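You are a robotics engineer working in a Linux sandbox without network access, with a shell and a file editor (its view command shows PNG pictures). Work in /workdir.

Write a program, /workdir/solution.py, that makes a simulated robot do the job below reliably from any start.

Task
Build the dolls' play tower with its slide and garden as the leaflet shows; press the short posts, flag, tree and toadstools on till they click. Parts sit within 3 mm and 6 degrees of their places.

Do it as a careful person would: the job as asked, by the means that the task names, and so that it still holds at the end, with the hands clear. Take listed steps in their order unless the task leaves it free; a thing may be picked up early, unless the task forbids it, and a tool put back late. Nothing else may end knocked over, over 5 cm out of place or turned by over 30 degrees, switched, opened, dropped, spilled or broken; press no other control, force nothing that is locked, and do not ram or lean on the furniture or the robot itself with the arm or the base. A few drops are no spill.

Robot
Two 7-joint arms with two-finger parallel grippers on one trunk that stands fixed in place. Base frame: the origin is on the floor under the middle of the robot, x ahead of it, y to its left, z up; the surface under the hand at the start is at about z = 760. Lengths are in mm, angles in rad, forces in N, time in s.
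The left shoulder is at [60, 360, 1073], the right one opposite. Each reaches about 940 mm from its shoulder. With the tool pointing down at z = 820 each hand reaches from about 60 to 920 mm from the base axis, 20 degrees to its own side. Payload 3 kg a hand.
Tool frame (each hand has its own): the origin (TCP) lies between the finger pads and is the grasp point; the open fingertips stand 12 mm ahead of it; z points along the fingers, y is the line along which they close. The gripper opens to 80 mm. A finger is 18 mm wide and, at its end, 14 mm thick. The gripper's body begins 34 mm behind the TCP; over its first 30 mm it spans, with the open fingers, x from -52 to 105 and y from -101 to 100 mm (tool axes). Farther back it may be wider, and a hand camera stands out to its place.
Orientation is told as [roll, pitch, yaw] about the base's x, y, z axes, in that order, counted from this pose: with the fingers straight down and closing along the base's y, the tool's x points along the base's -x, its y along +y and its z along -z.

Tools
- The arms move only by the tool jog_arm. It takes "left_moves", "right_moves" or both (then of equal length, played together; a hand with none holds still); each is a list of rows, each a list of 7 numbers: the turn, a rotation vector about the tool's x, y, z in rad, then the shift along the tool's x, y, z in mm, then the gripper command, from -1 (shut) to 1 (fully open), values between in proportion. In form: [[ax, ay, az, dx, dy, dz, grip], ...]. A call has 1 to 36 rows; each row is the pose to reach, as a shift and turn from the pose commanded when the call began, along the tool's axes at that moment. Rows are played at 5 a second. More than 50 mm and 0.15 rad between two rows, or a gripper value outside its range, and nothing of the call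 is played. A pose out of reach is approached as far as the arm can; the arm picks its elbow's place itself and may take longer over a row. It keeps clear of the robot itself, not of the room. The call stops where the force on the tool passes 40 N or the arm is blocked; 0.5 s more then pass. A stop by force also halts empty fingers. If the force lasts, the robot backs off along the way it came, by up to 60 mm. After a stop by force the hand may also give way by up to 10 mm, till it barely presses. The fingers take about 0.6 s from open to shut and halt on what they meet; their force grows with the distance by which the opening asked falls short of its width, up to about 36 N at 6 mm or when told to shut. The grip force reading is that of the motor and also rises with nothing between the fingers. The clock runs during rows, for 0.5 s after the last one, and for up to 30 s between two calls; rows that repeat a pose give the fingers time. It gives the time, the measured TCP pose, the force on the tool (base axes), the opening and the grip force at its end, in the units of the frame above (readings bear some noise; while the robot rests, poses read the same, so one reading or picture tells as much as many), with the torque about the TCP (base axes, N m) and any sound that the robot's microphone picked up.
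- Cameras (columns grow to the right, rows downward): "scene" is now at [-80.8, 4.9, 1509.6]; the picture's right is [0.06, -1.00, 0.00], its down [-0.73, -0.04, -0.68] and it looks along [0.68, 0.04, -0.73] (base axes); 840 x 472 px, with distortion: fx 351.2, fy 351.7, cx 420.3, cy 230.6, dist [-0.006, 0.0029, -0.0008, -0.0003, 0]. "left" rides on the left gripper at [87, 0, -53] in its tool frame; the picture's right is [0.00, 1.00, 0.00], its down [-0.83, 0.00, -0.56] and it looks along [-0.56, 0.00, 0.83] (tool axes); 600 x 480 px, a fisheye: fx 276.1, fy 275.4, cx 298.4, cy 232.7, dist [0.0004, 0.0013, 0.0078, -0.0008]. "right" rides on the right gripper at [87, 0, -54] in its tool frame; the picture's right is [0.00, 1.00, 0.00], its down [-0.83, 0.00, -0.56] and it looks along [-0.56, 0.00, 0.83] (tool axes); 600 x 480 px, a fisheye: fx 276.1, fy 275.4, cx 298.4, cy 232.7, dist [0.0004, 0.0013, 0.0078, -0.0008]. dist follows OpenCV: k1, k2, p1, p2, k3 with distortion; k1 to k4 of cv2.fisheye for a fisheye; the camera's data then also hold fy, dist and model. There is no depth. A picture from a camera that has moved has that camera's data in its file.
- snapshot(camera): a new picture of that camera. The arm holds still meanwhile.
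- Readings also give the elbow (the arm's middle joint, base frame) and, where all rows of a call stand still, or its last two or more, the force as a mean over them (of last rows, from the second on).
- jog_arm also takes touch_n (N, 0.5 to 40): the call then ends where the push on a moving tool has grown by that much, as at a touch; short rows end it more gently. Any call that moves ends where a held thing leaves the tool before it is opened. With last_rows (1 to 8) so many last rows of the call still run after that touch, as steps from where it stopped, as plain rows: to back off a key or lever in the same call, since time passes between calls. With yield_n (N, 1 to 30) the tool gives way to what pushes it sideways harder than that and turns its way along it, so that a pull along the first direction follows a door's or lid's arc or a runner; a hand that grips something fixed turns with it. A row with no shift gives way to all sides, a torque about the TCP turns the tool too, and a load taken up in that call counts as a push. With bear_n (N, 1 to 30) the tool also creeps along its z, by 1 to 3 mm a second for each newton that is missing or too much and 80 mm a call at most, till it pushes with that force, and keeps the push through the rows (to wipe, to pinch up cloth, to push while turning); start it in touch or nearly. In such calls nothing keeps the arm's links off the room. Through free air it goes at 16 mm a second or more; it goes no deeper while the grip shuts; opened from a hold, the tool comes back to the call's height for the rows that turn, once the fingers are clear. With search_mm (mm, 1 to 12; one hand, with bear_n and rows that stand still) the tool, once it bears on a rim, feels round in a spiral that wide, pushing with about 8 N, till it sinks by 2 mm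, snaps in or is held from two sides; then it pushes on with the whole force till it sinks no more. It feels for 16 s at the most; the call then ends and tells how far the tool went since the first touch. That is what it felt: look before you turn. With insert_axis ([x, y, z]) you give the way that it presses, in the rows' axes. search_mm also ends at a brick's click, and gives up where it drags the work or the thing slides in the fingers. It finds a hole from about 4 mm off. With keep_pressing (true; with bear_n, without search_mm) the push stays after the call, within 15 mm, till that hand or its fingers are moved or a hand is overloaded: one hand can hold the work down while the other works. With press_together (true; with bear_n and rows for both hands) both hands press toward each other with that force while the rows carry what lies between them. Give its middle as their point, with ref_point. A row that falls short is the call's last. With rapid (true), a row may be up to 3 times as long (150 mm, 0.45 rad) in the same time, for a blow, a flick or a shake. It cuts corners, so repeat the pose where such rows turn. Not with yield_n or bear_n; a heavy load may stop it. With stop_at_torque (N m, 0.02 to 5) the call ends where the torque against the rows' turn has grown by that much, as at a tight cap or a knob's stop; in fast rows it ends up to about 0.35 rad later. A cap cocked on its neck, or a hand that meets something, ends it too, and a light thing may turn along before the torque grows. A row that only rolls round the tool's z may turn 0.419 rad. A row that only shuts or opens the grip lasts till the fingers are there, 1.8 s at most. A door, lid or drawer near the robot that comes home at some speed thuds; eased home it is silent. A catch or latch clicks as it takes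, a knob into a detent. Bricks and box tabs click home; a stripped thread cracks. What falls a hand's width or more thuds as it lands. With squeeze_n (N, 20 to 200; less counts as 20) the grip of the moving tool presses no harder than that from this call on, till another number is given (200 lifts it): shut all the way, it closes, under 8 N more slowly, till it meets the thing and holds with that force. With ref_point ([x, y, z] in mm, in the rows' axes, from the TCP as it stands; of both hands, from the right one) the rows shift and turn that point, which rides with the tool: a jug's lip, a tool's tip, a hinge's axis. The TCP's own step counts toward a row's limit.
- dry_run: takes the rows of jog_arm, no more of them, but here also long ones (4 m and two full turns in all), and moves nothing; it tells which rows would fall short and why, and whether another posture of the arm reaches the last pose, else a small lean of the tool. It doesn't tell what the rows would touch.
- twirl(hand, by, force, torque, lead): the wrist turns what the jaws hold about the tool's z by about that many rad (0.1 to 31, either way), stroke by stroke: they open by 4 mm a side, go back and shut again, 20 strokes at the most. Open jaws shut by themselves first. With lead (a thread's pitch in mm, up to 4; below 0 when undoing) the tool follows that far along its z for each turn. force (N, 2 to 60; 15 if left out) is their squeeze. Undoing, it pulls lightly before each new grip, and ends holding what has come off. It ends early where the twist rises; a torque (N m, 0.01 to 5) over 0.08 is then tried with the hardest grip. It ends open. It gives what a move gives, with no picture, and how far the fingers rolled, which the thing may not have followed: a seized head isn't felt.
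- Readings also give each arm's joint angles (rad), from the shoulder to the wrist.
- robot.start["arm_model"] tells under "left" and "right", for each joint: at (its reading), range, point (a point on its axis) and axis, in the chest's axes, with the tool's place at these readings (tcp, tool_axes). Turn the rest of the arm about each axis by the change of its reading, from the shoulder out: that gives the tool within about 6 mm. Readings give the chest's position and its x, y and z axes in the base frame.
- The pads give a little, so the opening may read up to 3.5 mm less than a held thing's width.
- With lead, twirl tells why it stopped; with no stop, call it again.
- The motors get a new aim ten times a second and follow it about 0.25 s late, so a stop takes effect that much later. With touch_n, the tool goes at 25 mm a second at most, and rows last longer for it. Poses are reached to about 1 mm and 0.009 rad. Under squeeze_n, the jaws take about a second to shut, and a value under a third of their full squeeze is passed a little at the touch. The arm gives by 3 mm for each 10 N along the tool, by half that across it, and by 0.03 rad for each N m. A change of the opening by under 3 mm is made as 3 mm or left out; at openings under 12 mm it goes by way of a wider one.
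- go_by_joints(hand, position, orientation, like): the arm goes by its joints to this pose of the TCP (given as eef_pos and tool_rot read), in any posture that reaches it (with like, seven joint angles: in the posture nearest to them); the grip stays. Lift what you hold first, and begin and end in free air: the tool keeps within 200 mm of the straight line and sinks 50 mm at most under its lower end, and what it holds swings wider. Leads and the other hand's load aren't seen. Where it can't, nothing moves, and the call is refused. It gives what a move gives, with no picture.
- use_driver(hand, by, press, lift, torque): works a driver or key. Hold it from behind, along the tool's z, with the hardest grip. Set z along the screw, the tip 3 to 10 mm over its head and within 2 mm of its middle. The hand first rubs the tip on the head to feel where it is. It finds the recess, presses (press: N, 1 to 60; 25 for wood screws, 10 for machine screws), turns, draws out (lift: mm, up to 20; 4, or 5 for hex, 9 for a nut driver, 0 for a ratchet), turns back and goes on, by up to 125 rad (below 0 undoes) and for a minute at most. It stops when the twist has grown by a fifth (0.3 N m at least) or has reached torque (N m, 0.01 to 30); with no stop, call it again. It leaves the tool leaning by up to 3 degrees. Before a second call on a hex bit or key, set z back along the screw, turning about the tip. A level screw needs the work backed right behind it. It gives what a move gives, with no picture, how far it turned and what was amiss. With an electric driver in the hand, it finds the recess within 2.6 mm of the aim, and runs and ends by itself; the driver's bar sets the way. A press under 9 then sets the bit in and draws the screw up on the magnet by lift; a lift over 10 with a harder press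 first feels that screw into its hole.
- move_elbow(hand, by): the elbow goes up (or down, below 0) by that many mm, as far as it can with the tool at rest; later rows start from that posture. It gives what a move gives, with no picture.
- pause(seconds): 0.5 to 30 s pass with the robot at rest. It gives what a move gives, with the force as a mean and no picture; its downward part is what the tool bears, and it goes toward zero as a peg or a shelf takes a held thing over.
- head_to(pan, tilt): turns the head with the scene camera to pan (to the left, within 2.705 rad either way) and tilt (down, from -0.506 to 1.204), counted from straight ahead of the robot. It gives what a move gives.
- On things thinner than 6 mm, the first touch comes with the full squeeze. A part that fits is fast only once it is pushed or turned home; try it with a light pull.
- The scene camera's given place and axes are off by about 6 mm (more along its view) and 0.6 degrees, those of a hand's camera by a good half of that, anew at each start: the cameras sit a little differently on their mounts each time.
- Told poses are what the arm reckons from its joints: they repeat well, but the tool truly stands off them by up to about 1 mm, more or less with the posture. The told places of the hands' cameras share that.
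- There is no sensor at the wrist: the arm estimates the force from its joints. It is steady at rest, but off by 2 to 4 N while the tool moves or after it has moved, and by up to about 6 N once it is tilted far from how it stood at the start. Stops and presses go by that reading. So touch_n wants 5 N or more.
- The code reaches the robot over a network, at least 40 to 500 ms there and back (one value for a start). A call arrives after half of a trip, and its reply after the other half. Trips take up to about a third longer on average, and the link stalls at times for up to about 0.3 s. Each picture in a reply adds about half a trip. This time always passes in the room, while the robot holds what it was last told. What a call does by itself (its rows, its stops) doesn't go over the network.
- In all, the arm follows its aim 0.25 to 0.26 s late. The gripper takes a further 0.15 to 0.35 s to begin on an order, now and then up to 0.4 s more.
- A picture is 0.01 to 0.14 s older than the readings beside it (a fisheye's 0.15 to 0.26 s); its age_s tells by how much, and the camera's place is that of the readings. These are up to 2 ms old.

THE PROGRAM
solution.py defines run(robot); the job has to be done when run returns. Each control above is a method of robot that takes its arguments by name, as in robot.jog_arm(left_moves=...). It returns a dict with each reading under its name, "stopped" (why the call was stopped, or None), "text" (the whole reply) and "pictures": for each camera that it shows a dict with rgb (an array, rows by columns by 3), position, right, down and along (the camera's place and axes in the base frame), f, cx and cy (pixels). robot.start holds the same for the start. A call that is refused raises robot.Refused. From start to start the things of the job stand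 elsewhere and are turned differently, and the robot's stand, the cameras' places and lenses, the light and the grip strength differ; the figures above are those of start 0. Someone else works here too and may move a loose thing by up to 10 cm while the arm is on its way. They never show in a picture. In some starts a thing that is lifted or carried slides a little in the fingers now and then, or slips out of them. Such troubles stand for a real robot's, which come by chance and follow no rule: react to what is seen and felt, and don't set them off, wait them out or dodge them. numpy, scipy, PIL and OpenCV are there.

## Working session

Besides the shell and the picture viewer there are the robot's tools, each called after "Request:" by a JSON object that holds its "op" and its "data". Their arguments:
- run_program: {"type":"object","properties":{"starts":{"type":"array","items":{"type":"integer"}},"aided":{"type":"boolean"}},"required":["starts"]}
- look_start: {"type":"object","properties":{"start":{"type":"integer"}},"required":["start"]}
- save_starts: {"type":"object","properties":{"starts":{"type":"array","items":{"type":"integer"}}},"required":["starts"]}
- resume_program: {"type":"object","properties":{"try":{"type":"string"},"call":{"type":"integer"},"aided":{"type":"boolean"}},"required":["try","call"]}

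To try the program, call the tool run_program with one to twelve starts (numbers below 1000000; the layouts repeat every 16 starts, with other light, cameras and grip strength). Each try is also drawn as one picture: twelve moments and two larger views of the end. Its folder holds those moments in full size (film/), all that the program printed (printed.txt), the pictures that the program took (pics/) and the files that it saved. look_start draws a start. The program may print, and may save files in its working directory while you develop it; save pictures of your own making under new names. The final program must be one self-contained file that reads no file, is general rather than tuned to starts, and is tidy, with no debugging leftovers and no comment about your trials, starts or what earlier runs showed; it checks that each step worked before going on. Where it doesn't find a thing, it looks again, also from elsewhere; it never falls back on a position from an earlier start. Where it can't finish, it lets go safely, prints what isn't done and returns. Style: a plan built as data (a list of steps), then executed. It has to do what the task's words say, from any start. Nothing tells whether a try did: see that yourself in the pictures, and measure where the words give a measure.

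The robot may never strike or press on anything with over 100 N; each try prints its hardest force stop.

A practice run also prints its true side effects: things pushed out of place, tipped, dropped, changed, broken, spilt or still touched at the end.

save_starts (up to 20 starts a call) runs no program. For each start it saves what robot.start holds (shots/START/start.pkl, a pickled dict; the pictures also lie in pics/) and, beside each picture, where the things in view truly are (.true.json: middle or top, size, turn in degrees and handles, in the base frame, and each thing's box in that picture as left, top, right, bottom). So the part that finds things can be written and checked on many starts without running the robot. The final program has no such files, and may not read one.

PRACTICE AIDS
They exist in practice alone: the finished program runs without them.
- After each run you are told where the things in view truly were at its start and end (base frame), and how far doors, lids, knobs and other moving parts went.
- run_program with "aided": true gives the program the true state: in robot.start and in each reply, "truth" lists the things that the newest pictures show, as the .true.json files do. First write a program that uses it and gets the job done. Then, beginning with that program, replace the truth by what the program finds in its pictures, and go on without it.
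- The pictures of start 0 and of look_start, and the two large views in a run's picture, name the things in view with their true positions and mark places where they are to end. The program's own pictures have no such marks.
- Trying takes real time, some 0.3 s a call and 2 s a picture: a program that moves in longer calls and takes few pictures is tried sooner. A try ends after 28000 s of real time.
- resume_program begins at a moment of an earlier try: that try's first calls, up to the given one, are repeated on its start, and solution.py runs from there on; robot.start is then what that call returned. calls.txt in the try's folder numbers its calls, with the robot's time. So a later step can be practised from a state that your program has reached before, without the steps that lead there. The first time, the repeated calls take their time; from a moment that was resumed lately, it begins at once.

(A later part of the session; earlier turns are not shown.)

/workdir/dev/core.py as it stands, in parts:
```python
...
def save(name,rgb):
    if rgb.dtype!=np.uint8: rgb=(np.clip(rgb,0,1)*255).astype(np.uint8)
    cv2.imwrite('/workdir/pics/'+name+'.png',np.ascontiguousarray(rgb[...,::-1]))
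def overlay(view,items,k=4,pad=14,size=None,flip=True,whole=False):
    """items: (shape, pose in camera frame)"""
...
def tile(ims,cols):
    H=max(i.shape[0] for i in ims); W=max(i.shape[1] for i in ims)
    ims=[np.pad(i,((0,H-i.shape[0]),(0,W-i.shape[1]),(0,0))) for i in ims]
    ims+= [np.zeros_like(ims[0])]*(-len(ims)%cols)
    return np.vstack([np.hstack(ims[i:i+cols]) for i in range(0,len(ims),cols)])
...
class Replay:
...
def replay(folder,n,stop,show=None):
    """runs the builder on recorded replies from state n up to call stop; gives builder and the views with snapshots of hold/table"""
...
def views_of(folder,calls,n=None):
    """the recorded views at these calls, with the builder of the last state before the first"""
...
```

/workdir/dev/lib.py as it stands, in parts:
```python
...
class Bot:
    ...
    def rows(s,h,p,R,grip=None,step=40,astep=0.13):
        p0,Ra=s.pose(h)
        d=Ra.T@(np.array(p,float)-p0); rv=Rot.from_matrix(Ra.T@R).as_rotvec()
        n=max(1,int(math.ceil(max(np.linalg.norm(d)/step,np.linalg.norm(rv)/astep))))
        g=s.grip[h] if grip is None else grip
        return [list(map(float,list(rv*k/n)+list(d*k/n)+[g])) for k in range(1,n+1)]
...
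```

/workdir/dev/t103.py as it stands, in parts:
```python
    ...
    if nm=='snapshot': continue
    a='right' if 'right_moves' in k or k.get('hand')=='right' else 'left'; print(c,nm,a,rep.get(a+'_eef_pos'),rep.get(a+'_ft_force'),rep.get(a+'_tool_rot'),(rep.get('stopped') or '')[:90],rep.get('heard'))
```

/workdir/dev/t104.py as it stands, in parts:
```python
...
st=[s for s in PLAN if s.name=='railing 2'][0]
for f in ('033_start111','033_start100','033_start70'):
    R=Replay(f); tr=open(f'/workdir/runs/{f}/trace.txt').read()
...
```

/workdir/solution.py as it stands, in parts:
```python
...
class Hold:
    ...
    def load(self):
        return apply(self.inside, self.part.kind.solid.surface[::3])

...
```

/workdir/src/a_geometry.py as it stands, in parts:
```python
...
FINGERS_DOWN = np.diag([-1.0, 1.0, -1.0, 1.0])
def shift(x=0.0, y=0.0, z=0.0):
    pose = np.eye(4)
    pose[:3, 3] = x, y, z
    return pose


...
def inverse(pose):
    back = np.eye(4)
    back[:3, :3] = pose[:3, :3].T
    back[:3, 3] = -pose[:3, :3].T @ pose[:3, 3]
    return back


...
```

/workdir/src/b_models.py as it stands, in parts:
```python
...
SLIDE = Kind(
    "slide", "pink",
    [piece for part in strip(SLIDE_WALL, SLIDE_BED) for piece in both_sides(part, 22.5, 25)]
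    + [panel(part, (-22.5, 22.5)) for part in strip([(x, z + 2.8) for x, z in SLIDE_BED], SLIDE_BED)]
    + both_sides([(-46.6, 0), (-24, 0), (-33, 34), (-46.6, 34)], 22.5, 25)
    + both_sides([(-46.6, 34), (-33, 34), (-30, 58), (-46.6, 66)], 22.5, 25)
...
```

View /workdir/pics/v.png

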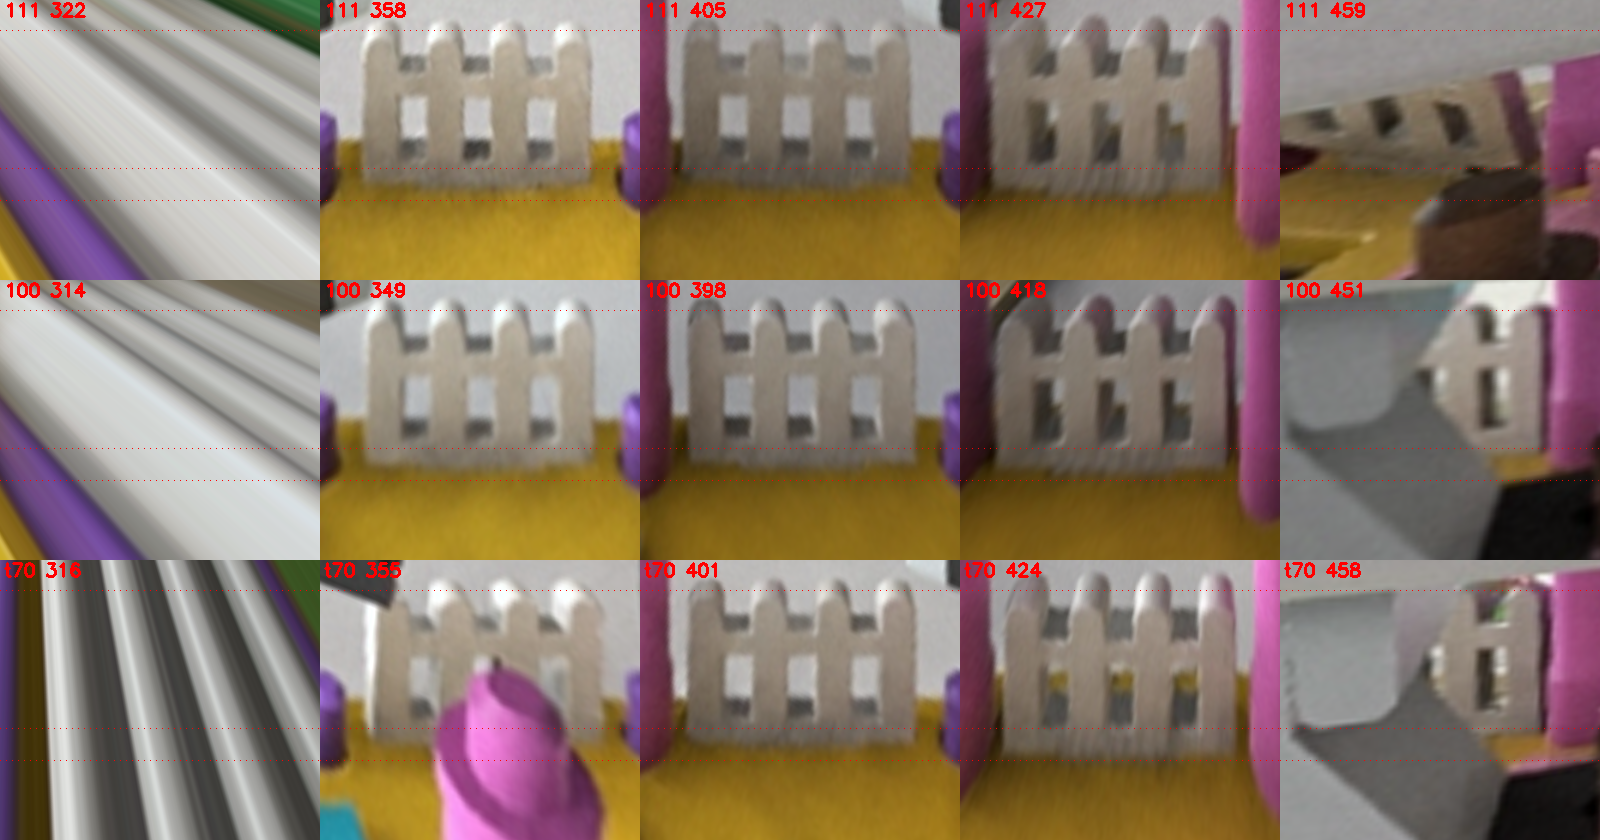

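```bash
cd /workdir; awk '/state roof/,/state flag/' runs/033_start111/trace.txt | grep "plate\|elbow\|centred" | cut -c1-200; awk '/state slide/,/state railing 1/' runs/033_start111/trace.txt | cut -c1-200 | head -20; cd dev; cat > t105.py <<'E'
from core import *
trace=lambda *a:None
f='033_start111'
calls=[429,438,440,442,447,449,452,454,459]
b,vs=views_of(f,calls,449); ims=[]
for c,v in zip(calls,vs):
    im=(np.clip(v.rgb[::-1,::-1],0,1)*255).astype(np.uint8).copy(); cv2.putText(im,str(c),(4,16),0,.6,(255,0,0),2); ims.append(im)
save('v',tile(ims,3))
R=Replay(f)
for c in (430,437,448,450,451,458):
    nm,k,rep=R.log[c-1]; a='right' if 'right_moves' in k else 'left'; rows=k[a+'_moves']
    prev=next(r for n,kk,r in R.log[c-2::-1] if isinstance(r,dict) and a+'_eef_pos' in r)
    P=shift(*prev[a+'_eef_pos']); P[:3,:3]=Rotation.from_euler('xyz',prev[a+'_tool_rot']).as_matrix()@FINGERS_DOWN[:3,:3]
    print(c,a,[tuple((P@shift(*r[3:6]))[:3,3].round().astype(int).tolist()) for r in rows[::2]])
E
python t105.py
```

```text
[438] plate [-0.27  0.23 -0.09] [-0.01 -0.    0.38] 0.88 460
[440] plate [ 0.04 -0.09 -0.09] [-0.02 -0.01 -0.07] 0.88 995
[442] plate [ 0.19 -0.01  0.  ] [-0.02 -0.01 -0.03] 0.92 1105
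[449] plate [-0.14 -0.07 -0.08] [-0.01  0.01 -0.05] 0.91 865
[449] placed roof [-0.26 -0.14  0.66] [-0.17  0.02  0.08] 0.9 1.0 1112 plate [617.42 -66.07 760.  ]
[459] plate [ 1.73 -0.13 -0.07] [ 0.01 -0.    0.13] 0.82 666
[461] plate [-0.03  0.27 -0.09] [0.02 0.   0.03] 0.8 1261
[463] plate [-0.06  0.1  -0.1 ] [0.03 0.01 0.02] 0.8 1177
[482] plate [-0.39 -0.62 -0.69] [ 0.04 -0.07 -0.26] 0.89 1289
[482] placed trunk [-0.04 -0.18  0.39] [ 0.02 -0.13 -0.12] 0.87 1.0 309 plate [618.67 -66.44 760.  ]
[239] state slide
[239] == slide slide right 15 8 (-34, -23.75, 69) 22.0
[243] elsewhere slide [-75.54  22.7    0.37] 0.0 0.0 0.96
[243] TROUBLE not where it was: slide
[254] tray [-4.68  0.8  -2.42 -0.01  0.    0.  ] 0.76 1995
[254] still there slide
[254] == slide slide right 0 0 (-28, 0, 63) 0.3
[258] part [ 0.53 -0.93  0.66  0.    0.    0.  ] 0.95 1.0 586
[263] hold [0.2 0.1 0.4] [ 0.2 -0.4 -0. ] 0.82 0.86 302 
[263] plate [0.6  0.24 0.01] [ 0.01 -0.    0.22] 1.0 594
[263] host [ 0.28  0.23 -0.03] [-0.    0.   -0.18] 0.58 28
[263] off [ 0.58 -0.7  87.51] 0.8
[265] hold [-0.   0.1  0.4] [ 0.2 -0.3 -0. ] 0.84 0.86 310 
[265] plate [ 0.11 -0.45  0.35] [ 0.08  0.03 -0.15] 0.73 1378
[265] host [-0.08  0.13 -0.05] [-0.   -0.01 -0.11] 0.11 30
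[265] off [ 0.03 -0.23 21.96] 0.1
[267] hold [0.1 0.1 0.3] [ 0.2 -0.4  0. ] 0.85 0.86 313 
[267] plate [-0.    0.04  0.4 ] [0.13 0.03 0.03] 0.89 1570
[267] host [-1.19 -0.01  0.31] [0.   0.11 0.02] 0.23 23
[267] off [ 0.48 -1.51 11.3 ] 0.5
430 left [(693, -38, 965), (721, 25, 965), (748, 89, 965), (776, 153, 965), (804, 217, 965), (807, 217, 943), (810, 217, 921)]
437 left [(825, 216, 858), (825, 216, 914), (825, 216, 969), (825, 216, 1024), (808, 193, 1024), (775, 149, 1024), (741, 104, 1024), (708, 60, 1024), (674, 15, 1024), (640, -29, 1024), (640, -29, 1024)]
448 left [(631, -30, 1032), (632, -30, 1032), (634, -29, 1032), (635, -29, 1032), (637, -29, 1032), (639, -29, 1032), (640, -29, 1032), (641, -29, 1032)]
450 left [(642, -31, 1066), (642, -34, 1100), (616, 21, 1100), (590, 77, 1100), (564, 132, 1101), (537, 187, 1101), (511, 243, 1101), (485, 298, 1101), (459, 354, 1101), (433, 409, 1101), (407, 465, 1101), (381, 520, 1101), (381, 520, 1101)]
451 right [(407, -502, 1100), (467, -470, 1100), (528, -438, 1100), (589, -405, 1100), (649, -373, 1100), (680, -357, 1100), (680, -357, 1026), (680, -357, 952), (680, -357, 915)]
458 right [(679, -356, 846), (679, -356, 892), (679, -356, 914), (667, -335, 914), (654, -314, 914), (642, -293, 914), (630, -272, 914), (617, -251, 914), (605, -230, 914), (593, -209, 914), (580, -188, 914), (568, -166, 914), (562, -156, 914), (562, -156, 874), (562, -156, 874)]
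```

View /workdir/pics/v.png

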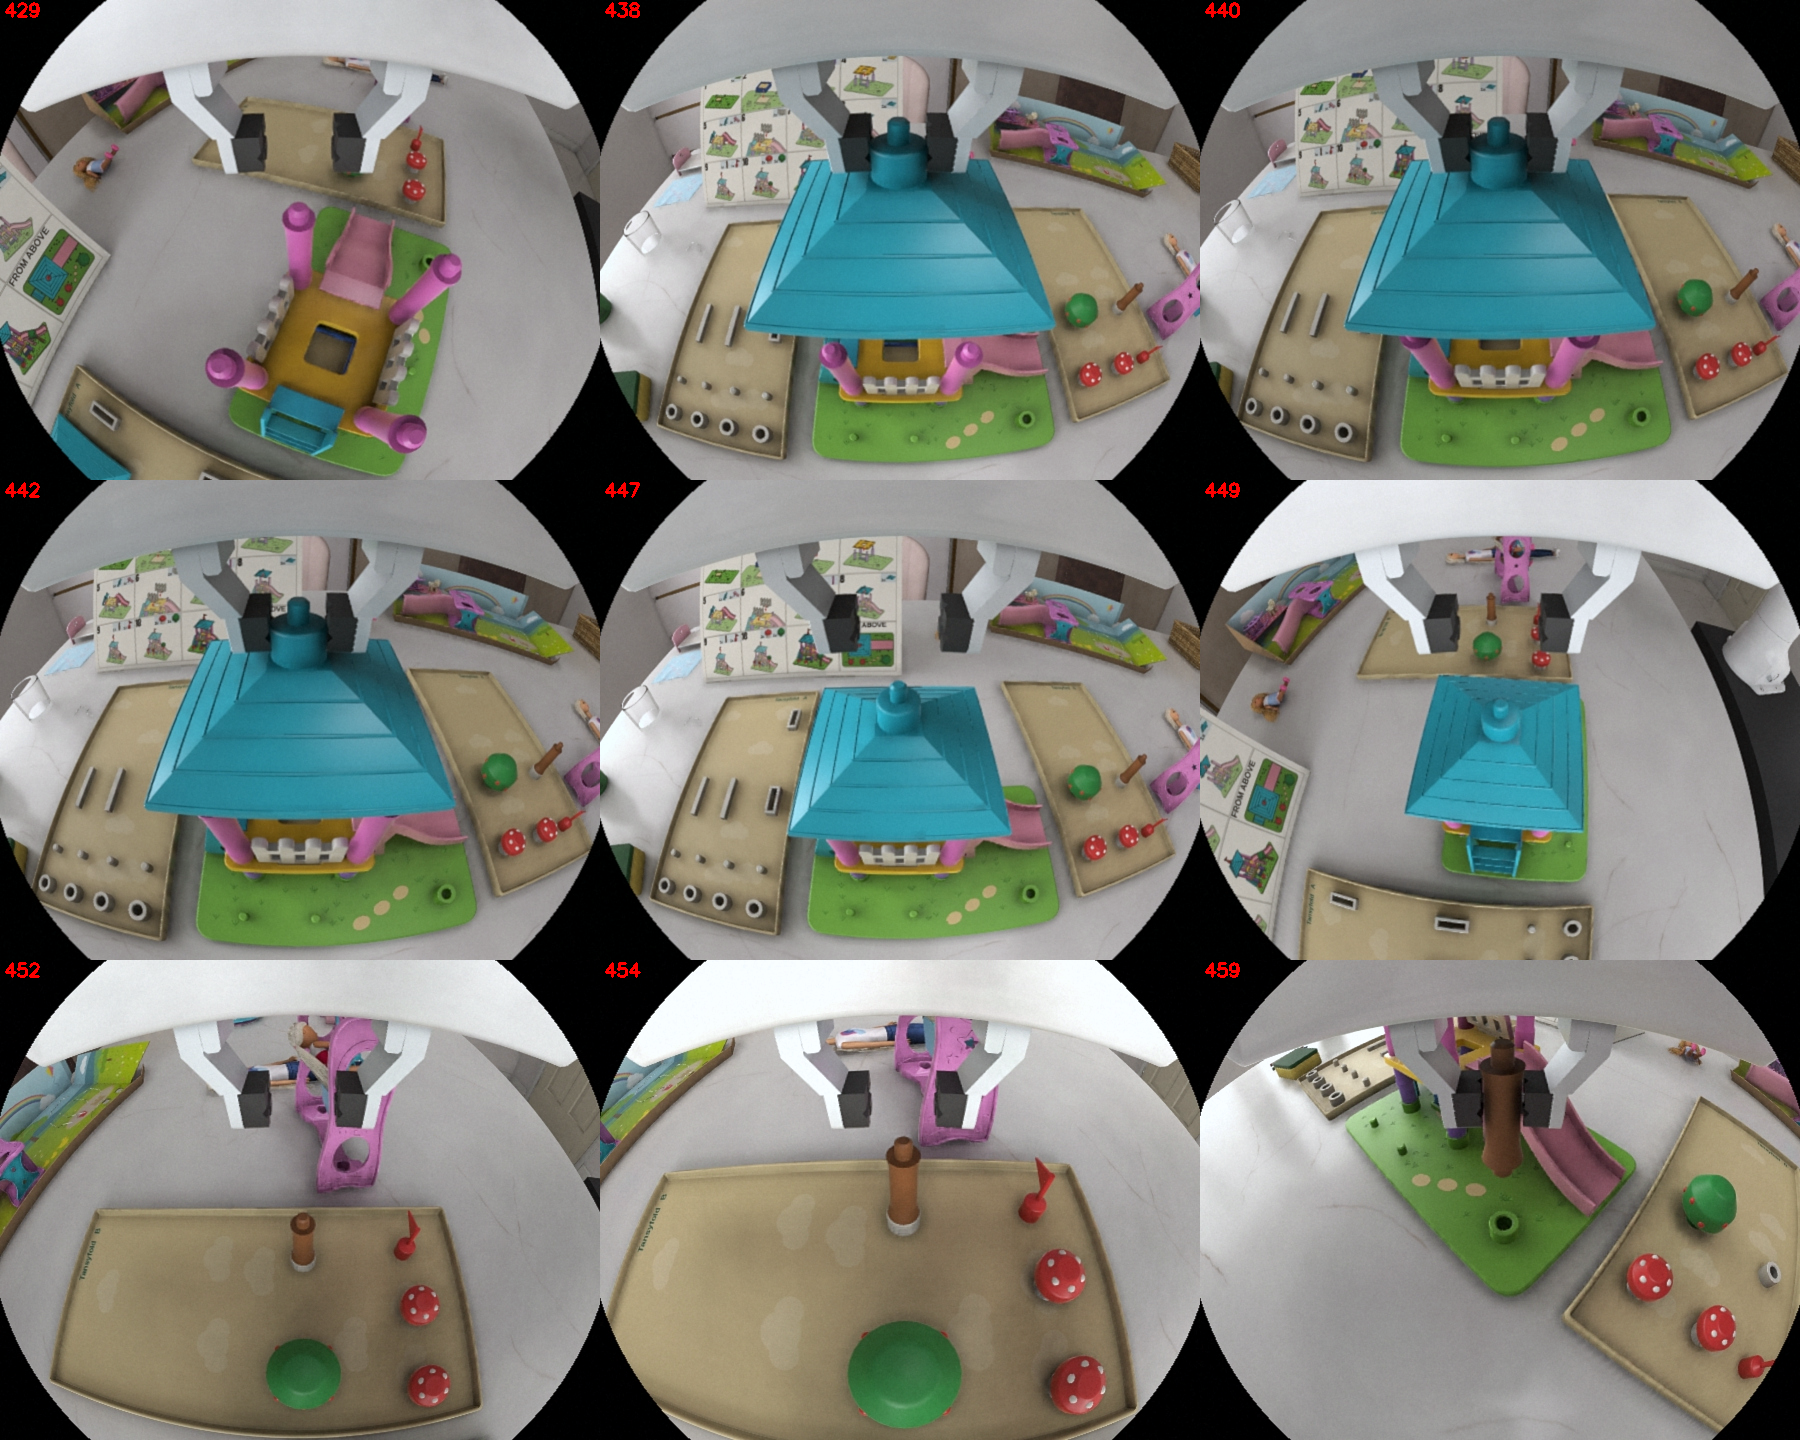

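```bash
cd /workdir; cat > dev/again.py <<'E'
import pickle, json, time
CFG=json.load(open('/workdir/dev/cfg.json'))
def run(robot):
    start,log=pickle.load(open(CFG['rec'],'rb'))
    def show(c,nm,rep):
        out=[]
        for t in rep.get('truth') or []:
            if isinstance(t,dict) and any(k in t.get('name','') for k in CFG['names']):
                out.append({k:v for k,v in t.items() if k in ('name','centre','turn','size','tilt')})
        print(c,nm,round(rep.get('clock',0),1),out,rep.get('heard'))
    print(str(robot.start.get('truth'))[:600])
    for c in range(CFG['first'],CFG['last']+1):
        nm,k,_=log[c-1]
        rep=robot.pause(seconds=0.5) if nm=='snapshot' and c not in CFG.get('snap',[]) else getattr(robot,nm)(**k)
        show(c,nm,rep)
E
cp dev/again.py solution.py; echo '{"rec":"/workdir/runs/033_start111/rec.pkl","names":["railing","deck"],"first":429,"last":480,"snap":[429]}' > dev/cfg.json; sed -n '426,461p' runs/033_start111/calls.txt | tr '\n' ';'
```

```text
426 1087.5 s jog_arm;427 1088.0 s snapshot;428 1092.4 s jog_arm;429 1092.8 s snapshot;430 1097.3 s jog_arm;431 1097.8 s snapshot;432 1101.9 s jog_arm;433 1102.3 s snapshot;434 1105.9 s jog_arm;435 1107.5 s jog_arm;436 1109.4 s jog_arm;437 1114.6 s jog_arm;438 1115.0 s snapshot;439 1118.3 s jog_arm;440 1118.7 s snapshot;441 1121.0 s jog_arm;442 1121.5 s snapshot;443 1126.1 s jog_arm;444 1128.7 s jog_arm;445 1130.4 s jog_arm;446 1133.5 s jog_arm;447 1133.9 s snapshot;448 1138.3 s jog_arm;449 1138.8 s snapshot;450 1145.3 s jog_arm;451 1149.9 s jog_arm;452 1150.3 s snapshot;453 1154.4 s jog_arm;454 1154.8 s snapshot;455 1158.4 s jog_arm;456 1160.1 s jog_arm;457 1162.1 s jog_arm;458 1169.0 s jog_arm;459 1169.4 s snapshot;460 1172.7 s jog_arm;461 1173.1 s snapshot;
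```

Request:
{"op": "resume_program", "data": {"try": "033_start111", "call": 428, "aided": true}}

```text
start 111: the program ran to its end; ended at 1219 s after 52 calls; force stops 0; side effects: none; picture: runs/034_start111/film.png
truly, at the start (base frame, mm): tower lawn plate middle [623.0, -64.0, 770.0], turned -93.0 degrees; toy sandpit middle [770.0, -355.0, 773.0], turned -89.0 degrees; tall post middle [600.0, 254.0, 808.0], turned -90.0 degrees; tall post middle [600.0, 210.0, 808.0], turned -90.0 degrees; tall post middle [600.0, 166.0, 808.0], turned -90.0 degrees; tall post middle [600.0, 122.0, 808.0], turned -90.0 degrees; tower deck middle [688.0, 218.0, 776.0], turned -90.0 degrees; slide chute middle [859.0, -310.0, 804.0], turned -89.0 degrees; toy ladder middle [769.0, -265.0, 804.0], turned 91.0 degrees; toy railing middle [688.0, 124.0, 787.0], turned 0.0 degrees; toy railing middle [826.0, 124.0, 787.0], turned 0.0 degrees; tower roof middle [826.0, 216.0, 794.0], turned -90.0 degrees; short post middle [555.0, 254.0, 804.0], turned -90.0 degrees; short post middle [555.0, 210.0, 804.0], turned -90.0 degrees; short post middle [555.0, 166.0, 804.0], turned -90.0 degrees; short post middle [555.0, 122.0, 804.0], turned -90.0 degrees
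truly, at the end (base frame, mm): tower lawn plate middle [618.0, -67.0, 770.0], turned -92.0 degrees; toy sandpit middle [641.0, -30.0, 777.0], turned 88.0 degrees; tall post middle [679.0, -72.0, 878.0], turned -122.0 degrees; tall post middle [600.0, -68.0, 878.0], turned -78.0 degrees; tall post middle [683.0, 8.0, 878.0], turned -78.0 degrees; tall post middle [603.0, 11.0, 878.0], turned -108.0 degrees; tower deck middle [641.0, -30.0, 829.0], turned 87.0 degrees; slide chute middle [637.0, -131.0, 808.0], turned -92.0 degrees; toy ladder middle [644.0, 33.0, 808.0], turned 87.0 degrees; toy railing middle [684.0, -31.0, 847.0], turned 87.0 degrees; toy railing middle [598.0, -28.0, 847.0], turned 87.0 degrees; tower roof middle [641.0, -31.0, 944.0], turned -93.0 degrees; short post middle [599.0, -68.0, 809.0], turned -93.0 degrees; short post middle [683.0, 8.0, 809.0], turned -152.0 degrees; short post middle [603.0, 12.0, 809.0], turned -107.0 degrees; toy flag middle [595.0, -369.0, 784.0], turned -89.0 degrees
203.2 [{'name': 'tower deck', 'centre': [642.0, -29.0, 829.0], 'size': [104.0, 104.0, 9.0], 'tilt': 0}, {'name': 'toy railing', 'centre': [685.0, -30.0, 847.0], 'size': [56.0, 6.0, 42.0], 'tilt': 0}, {'name': 'toy railing', 'centre': [599.0, -27.0, 847.0], 'size': [56.0, 6.0, 42.0], 'tilt': 0}] None
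474 jog_arm 1206.5 [{'name': 'tower deck', 'centre': [642.0, -29.0, 829.0], 'size': [104.0, 104.0, 9.0], 'tilt': 0}, {'name': 'toy railing', 'centre': [684.0, -31.0, 847.0], 'size': [56.0, 6.0, 42.0], 'tilt': 0}, {'name': 'toy railing', 'centre': [599.0, -28.0, 847.0], 'size': [56.0, 6.0, 42.0], 'tilt': 0}] None
475 jog_arm 1207.6 [{'name': 'tower deck', 'centre': [642.0, -29.0, 829.0], 'size': [104.0, 104.0, 9.0], 'tilt': 0}, {'name': 'toy railing', 'centre': [684.0, -31.0, 847.0], 'size': [56.0, 6.0, 42.0], 'tilt': 0}, {'name': 'toy railing', 'centre': [599.0, -28.0, 847.0], 'size': [56.0, 6.0, 42.0], 'tilt': 0}] None
476 jog_arm 1209.2 [{'name': 'tower deck', 'centre': [642.0, -29.0, 829.0], 'size': [104.0, 104.0, 9.0], 'tilt': 0}, {'name': 'toy railing', 'centre': [684.0, -31.0, 847.0], 'size': [56.0, 6.0, 42.0], 'tilt': 0}, {'name': 'toy railing', 'centre': [599.0, -28.0, 847.0], 'size': [56.0, 6.0, 42.0], 'tilt': 0}] None
477 jog_arm 1212.2 [{'name': 'tower deck', 'centre': [641.0, -30.0, 829.0], 'size': [104.0, 104.0, 9.0], 'tilt': 0}, {'name': 'toy railing', 'centre': [684.0, -31.0, 847.0], 'size': [56.0, 6.0, 42.0], 'tilt': 0}, {'name': 'toy railing', 'centre': [598.0, -28.0, 847.0], 'size': [56.0, 6.0, 42.0], 'tilt': 0}] snap
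478 jog_arm 1213.8 [{'name': 'tower deck', 'centre': [641.0, -30.0, 829.0], 'size': [104.0, 104.0, 9.0], 'tilt': 0}, {'name': 'toy railing', 'centre': [684.0, -31.0, 847.0], 'size': [56.0, 6.0, 42.0], 'tilt': 0}, {'name': 'toy railing', 'centre': [598.0, -28.0, 847.0], 'size': [56.0, 6.0, 42.0], 'tilt': 0}] None
479 jog_arm 1216.9 [{'name': 'tower deck', 'centre': [641.0, -30.0, 829.0], 'size': [104.0, 104.0, 9.0], 'tilt': 0}, {'name': 'toy railing', 'centre': [684.0, -31.0, 847.0], 'size': [56.0, 6.0, 42.0], 'tilt': 0}, {'name': 'toy railing', 'centre': [598.0, -28.0, 847.0], 'size': [56.0, 6.0, 42.0], 'tilt': 0}] None
480 snapshot 1218.4 [{'name': 'tower deck', 'centre': [641.0, -30.0, 829.0], 'size': [104.0, 104.0, 9.0], 'tilt': 0}, {'name': 'toy railing', 'centre': [684.0, -31.0, 847.0], 'size': [56.0, 6.0, 42.0], 'tilt': 0}, {'name': 'toy railing', 'centre': [598.0, -28.0, 847.0], 'size': [56.0, 6.0, 42.0], 'tilt': 0}] None
```

```bash
cd /workdir; cut -c1-330 runs/034_start111/printed.txt | sed "s/'name': //g; s/'centre': //g; s/'size': //g" | awk 'NR==1 || NR%2==0' | head -20
```

```text
[{'tower lawn plate', [618.0, -66.0, 770.0], [260.0, 170.0, 20.0], 'yaw': -92.0, 'tilt': 0, 'foot_top_z': [760.0, 780.0]}, {'toy sandpit', [642.0, -29.0, 777.0], [44.0, 44.0, 18.0], 'yaw': 88.0, 'tilt': 0, 'foot_top_z': [768.0, 786.0]}, {'tall post', [680.0, -
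429 snapshot 0 [{'tower deck', [642.0, -29.0, 829.0], [104.0, 104.0, 9.0], 'tilt': 0}, {'toy railing', [685.0, -30.0, 847.0], [56.0, 6.0, 42.0], 'tilt': 0}, {'toy railing', [599.0, -27.0, 847.0], [56.0, 6.0, 42.0], 'tilt': 0}] None
431 snapshot 1098.2 [{'tower deck', [642.0, -29.0, 829.0], [104.0, 104.0, 9.0], 'tilt': 0}, {'toy railing', [685.0, -30.0, 847.0], [56.0, 6.0, 42.0], 'tilt': 0}, {'toy railing', [599.0, -27.0, 847.0], [56.0, 6.0, 42.0], 'tilt': 0}] None
433 snapshot 1103.4 [{'tower deck', [642.0, -29.0, 829.0], [104.0, 104.0, 9.0], 'tilt': 0}, {'toy railing', [685.0, -30.0, 847.0], [56.0, 6.0, 42.0], 'tilt': 0}, {'toy railing', [599.0, -27.0, 847.0], [56.0, 6.0, 42.0], 'tilt': 0}] None
435 jog_arm 1108.4 [{'tower deck', [642.0, -29.0, 829.0], [104.0, 104.0, 9.0], 'tilt': 0}, {'toy railing', [685.0, -30.0, 847.0], [56.0, 6.0, 42.0], 'tilt': 0}, {'toy railing', [599.0, -27.0, 847.0], [56.0, 6.0, 42.0], 'tilt': 0}] None
437 jog_arm 1115.4 [{'tower deck', [642.0, -29.0, 829.0], [104.0, 104.0, 9.0], 'tilt': 0}, {'toy railing', [685.0, -30.0, 847.0], [56.0, 6.0, 42.0], 'tilt': 0}, {'toy railing', [599.0, -27.0, 847.0], [56.0, 6.0, 42.0], 'tilt': 0}] None
439 jog_arm 1119.6 [{'tower deck', [642.0, -29.0, 829.0], [104.0, 104.0, 9.0], 'tilt': 0}, {'toy railing', [685.0, -30.0, 847.0], [56.0, 6.0, 42.0], 'tilt': 0}, {'toy railing', [599.0, -27.0, 847.0], [56.0, 6.0, 42.0], 'tilt': 0}] None
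441 jog_arm 1122.8 [{'tower deck', [642.0, -29.0, 829.0], [104.0, 104.0, 9.0], 'tilt': 0}, {'toy railing', [685.0, -30.0, 847.0], [56.0, 6.0, 42.0], 'tilt': 0}, {'toy railing', [599.0, -27.0, 847.0], [56.0, 6.0, 42.0], 'tilt': 0}] None
443 jog_arm 1128.5 [{'tower deck', [642.0, -29.0, 829.0], [104.0, 104.0, 9.0], 'tilt': 0}, {'toy railing', [685.0, -30.0, 847.0], [56.0, 6.0, 42.0], 'tilt': 0}, {'toy railing', [599.0, -27.0, 847.0], [56.0, 6.0, 42.0], 'tilt': 0}] None
445 jog_arm 1132.5 [{'tower deck', [642.0, -29.0, 829.0], [104.0, 104.0, 9.0], 'tilt': 0}, {'toy railing', [685.0, -30.0, 847.0], [56.0, 6.0, 42.0], 'tilt': 0}, {'toy railing', [599.0, -27.0, 847.0], [56.0, 6.0, 42.0], 'tilt': 0}] None
447 snapshot 1137.0 [{'tower deck', [642.0, -29.0, 829.0], [104.0, 104.0, 9.0], 'tilt': 0}, {'toy railing', [685.0, -30.0, 847.0], [56.0, 6.0, 42.0], 'tilt': 0}, {'toy railing', [599.0, -27.0, 847.0], [56.0, 6.0, 42.0], 'tilt': 0}] None
449 snapshot 1142.6 [{'tower deck', [642.0, -29.0, 829.0], [104.0, 104.0, 9.0], 'tilt': 0}, {'toy railing', [685.0, -30.0, 847.0], [56.0, 6.0, 42.0], 'tilt': 0}, {'toy railing', [599.0, -27.0, 847.0], [56.0, 6.0, 42.0], 'tilt': 0}] None
451 jog_arm 1153.1 [{'tower deck', [642.0, -29.0, 829.0], [104.0, 104.0, 9.0], 'tilt': 0}, {'toy railing', [685.0, -30.0, 847.0], [56.0, 6.0, 42.0], 'tilt': 0}, {'toy railing', [599.0, -27.0, 847.0], [56.0, 6.0, 42.0], 'tilt': 0}] None
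453 jog_arm 1158.3 [{'tower deck', [642.0, -29.0, 829.0], [104.0, 104.0, 9.0], 'tilt': 0}, {'toy railing', [685.0, -30.0, 847.0], [56.0, 6.0, 42.0], 'tilt': 0}, {'toy railing', [599.0, -27.0, 847.0], [56.0, 6.0, 42.0], 'tilt': 0}] None
455 jog_arm 1163.2 [{'tower deck', [642.0, -29.0, 829.0], [104.0, 104.0, 9.0], 'tilt': 0}, {'toy railing', [685.0, -30.0, 847.0], [56.0, 6.0, 42.0], 'tilt': 0}, {'toy railing', [599.0, -27.0, 847.0], [56.0, 6.0, 42.0], 'tilt': 0}] None
457 jog_arm 1166.9 [{'tower deck', [642.0, -29.0, 829.0], [104.0, 104.0, 9.0], 'tilt': 0}, {'toy railing', [685.0, -30.0, 847.0], [56.0, 6.0, 42.0], 'tilt': 0}, {'toy railing', [599.0, -27.0, 847.0], [56.0, 6.0, 42.0], 'tilt': 0}] None
459 snapshot 1175.1 [{'tower deck', [642.0, -29.0, 829.0], [104.0, 104.0, 9.0], 'tilt': 0}, {'toy railing', [685.0, -30.0, 847.0], [56.0, 6.0, 42.0], 'tilt': 0}, {'toy railing', [599.0, -27.0, 847.0], [56.0, 6.0, 42.0], 'tilt': 0}] None
461 snapshot 1179.2 [{'tower deck', [642.0, -29.0, 829.0], [104.0, 104.0, 9.0], 'tilt': 0}, {'toy railing', [685.0, -30.0, 847.0], [56.0, 6.0, 42.0], 'tilt': 0}, {'toy railing', [599.0, -27.0, 847.0], [56.0, 6.0, 42.0], 'tilt': 0}] None
463 snapshot 1182.4 [{'tower deck', [642.0, -29.0, 829.0], [104.0, 104.0, 9.0], 'tilt': 0}, {'toy railing', [685.0, -30.0, 847.0], [56.0, 6.0, 42.0], 'tilt': 0}, {'toy railing', [599.0, -27.0, 847.0], [56.0, 6.0, 42.0], 'tilt': 0}] None
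465 jog_arm 1186.3 [{'tower deck', [642.0, -29.0, 829.0], [104.0, 104.0, 9.0], 'tilt': 0}, {'toy railing', [685.0, -30.0, 847.0], [56.0, 6.0, 42.0], 'tilt': 0}, {'toy railing', [599.0, -27.0, 847.0], [56.0, 6.0, 42.0], 'tilt': 0}] None
```

```bash
cd /workdir/dev; cat > t106.py <<'E'
from core import *
_t=trace; trace=lambda *a:None
f='033_start88'
calls=[283,289,292,294,299,301,303,307]
b,seen=replay(f,269,308)
ims=[]
for c in [k for k in sorted(seen) if k>288]:
    v,things=seen[c]; p=[p for k,p in things if k is SLIDE][0]
    im=overlay(v,[(SLIDE.looks[0][0],inverse(v.pose)@p)],size=(450,380),whole=c>=299); cv2.putText(im,str(c),(4,16),0,.6,(255,0,0),2); ims.append(im)
save('v',tile(ims,4))
R=Replay(f)
for c in range(293,312):
    nm,k,rep=R.log[c-1]; a='right' if 'right_moves' in k else 'left'; print(c,nm,a,rep.get(a+'_eef_pos'),rep.get(a+'_ft_force'),rep.get(a+'_width'),rep.get(a+'_tool_rot'),rep.get('stopped'),rep.get('heard'))
E
python t106.py 2>&1 | tail -22
```

```text
unsure slide 0.06 0.51 352 5
== slide slide left 0 0 (-28, 0, 63) 0.1
heard thud
293 jog_arm right [437.6, -146.7, 849.6] [0.3, 0.0, 0.6] 25.5 [0.004, -0.595, 1.333] None None
294 snapshot left None None None None None None
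295 jog_arm right [445.3, -121.7, 812.7] [1.7, -0.5, 1.3] 25.5 [0.0, -0.588, 1.34] None None
296 jog_arm right [445.4, -121.8, 812.8] [1.7, -0.4, 1.3] 17.8 [0.0, -0.588, 1.34] None None
297 jog_arm right [445.3, -121.9, 826.7] [0.8, -0.2, -0.7] 17.8 [0.0, -0.588, 1.34] None None
298 jog_arm right [435.1, 57.0, 841.6] [0.4, 0.1, 0.3] 17.4 [0.002, 0.979, -1.566] None None
299 snapshot left None None None None None None
300 jog_arm right [438.1, 56.4, 807.8] [0.1, -1.5, 0.9] 17.4 [0.049, 0.989, -1.539] None None
301 snapshot left None None None None None None
302 jog_arm right [438.8, 56.4, 797.8] [0.8, -1.2, 1.7] 17.4 [0.058, 1.021, -1.548] None None
303 snapshot left None None None None None None
304 jog_arm right [438.4, 56.2, 796.0] [0.4, -1.1, 1.6] 17.4 [0.073, 1.021, -1.534] stopped in row 7 (right hand): the force on the tool changed by as much as was asked; the commanded pose now lies on the row's line, as far along as the tool got None
305 jog_arm right [438.5, 56.2, 796.0] [0.3, -0.9, 0.8] 26.6 [0.06, 1.019, -1.544] None None
306 jog_arm right [436.0, 17.9, 818.8] [0.5, -0.3, -0.5] 26.6 [0.057, 1.021, -1.548] None None
307 snapshot left None None None None None None
308 jog_arm right [381.4, -522.4, 1098.4] [0.5, 2.3, -0.8] 26.6 [0.009, 0.0, -0.466] None thud
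309 jog_arm left [447.5, 83.1, 930.1] [-0.7, -0.1, -0.8] 60.7 [-0.003, -0.003, 3.14] None None
310 jog_arm left [446.1, 84.1, 930.2] [0.3, -0.9, -1.2] 60.7 [0.006, 0.007, 3.14] None None
311 snapshot left None None None None None None
```

```bash
cd /workdir; ls; ls dev | head -150 | tr '\n' ' '; wc -l src/*.py; cat build.sh; cat dev/cfg.json
```

```text
__pycache__
build.sh
dev
old
pics
runs
shots
solution.py
src
start0
__pycache__ again.py cal1.py cal6_left.pkl cal6_right.pkl cfg.json clean.py col1.py col2.py col3.py colstat.py core.py drop.py ds.py dset.py e1.py e100.py e101.py e2.py e3.py e4.py e5.py ed.py elb.py elb2.py ev.py ev2.py ev3.py fall.py fore.py lib.py o1.txt o2.txt pics.py r2.py r3.py r4.py r5.py rec.py refine.py show.sh sideview.py st synth.py t1.py t10.py t100.py t101.py t102.py t103.py t104.py t105.py t106.py t11.py t12.py t13.py t14.py t15.py t16.py t17.py t18.py t19.py t2.py t20.py t21.py t22.py t23.py t24.py t25.py t26.py t27.py t28.py t29.py t3.py t30.py t31.py t4.py t40.py t41.py t42.py t43.py t44.py t45.py t46.py t47.py t48.py t5.py t50.py t51.py t52.py t53.py t6.py t60.py t61.py t62.py t63.py t64.py t65.py t66.py t67.py t68.py t69.py t7.py t70.py t71.py t72.py t73.py t8.py t80.py t81.py t82.py t83.py t84.py t85.py t86.py t87.py t88.py t89.py t9.py t90.py t91.py t92.py t93.py t94.py t95.py t96.py t97.py t98.py t99.py tr.py x1.py x2.py x_survey.py zs.py    218 src/a_geometry.py
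   221 src/b_models.py
   351 src/c_vision.py
   259 src/d_arm.py
   418 src/e_table.py
   301 src/f_planner.py
   230 src/g_survey.py
   393 src/h_hands.py
   210 src/i_builder.py
  2601 total
#!/bin/bash
# build.sh [extra dev files]  -> solution.py
cd /workdir; cat src/[a-z]_*.py "$@" > solution.py; python -m py_compile solution.py && wc -l solution.py
{"rec":"/workdir/runs/033_start111/rec.pkl","names":["railing","deck"],"first":429,"last":480,"snap":[429]}
```

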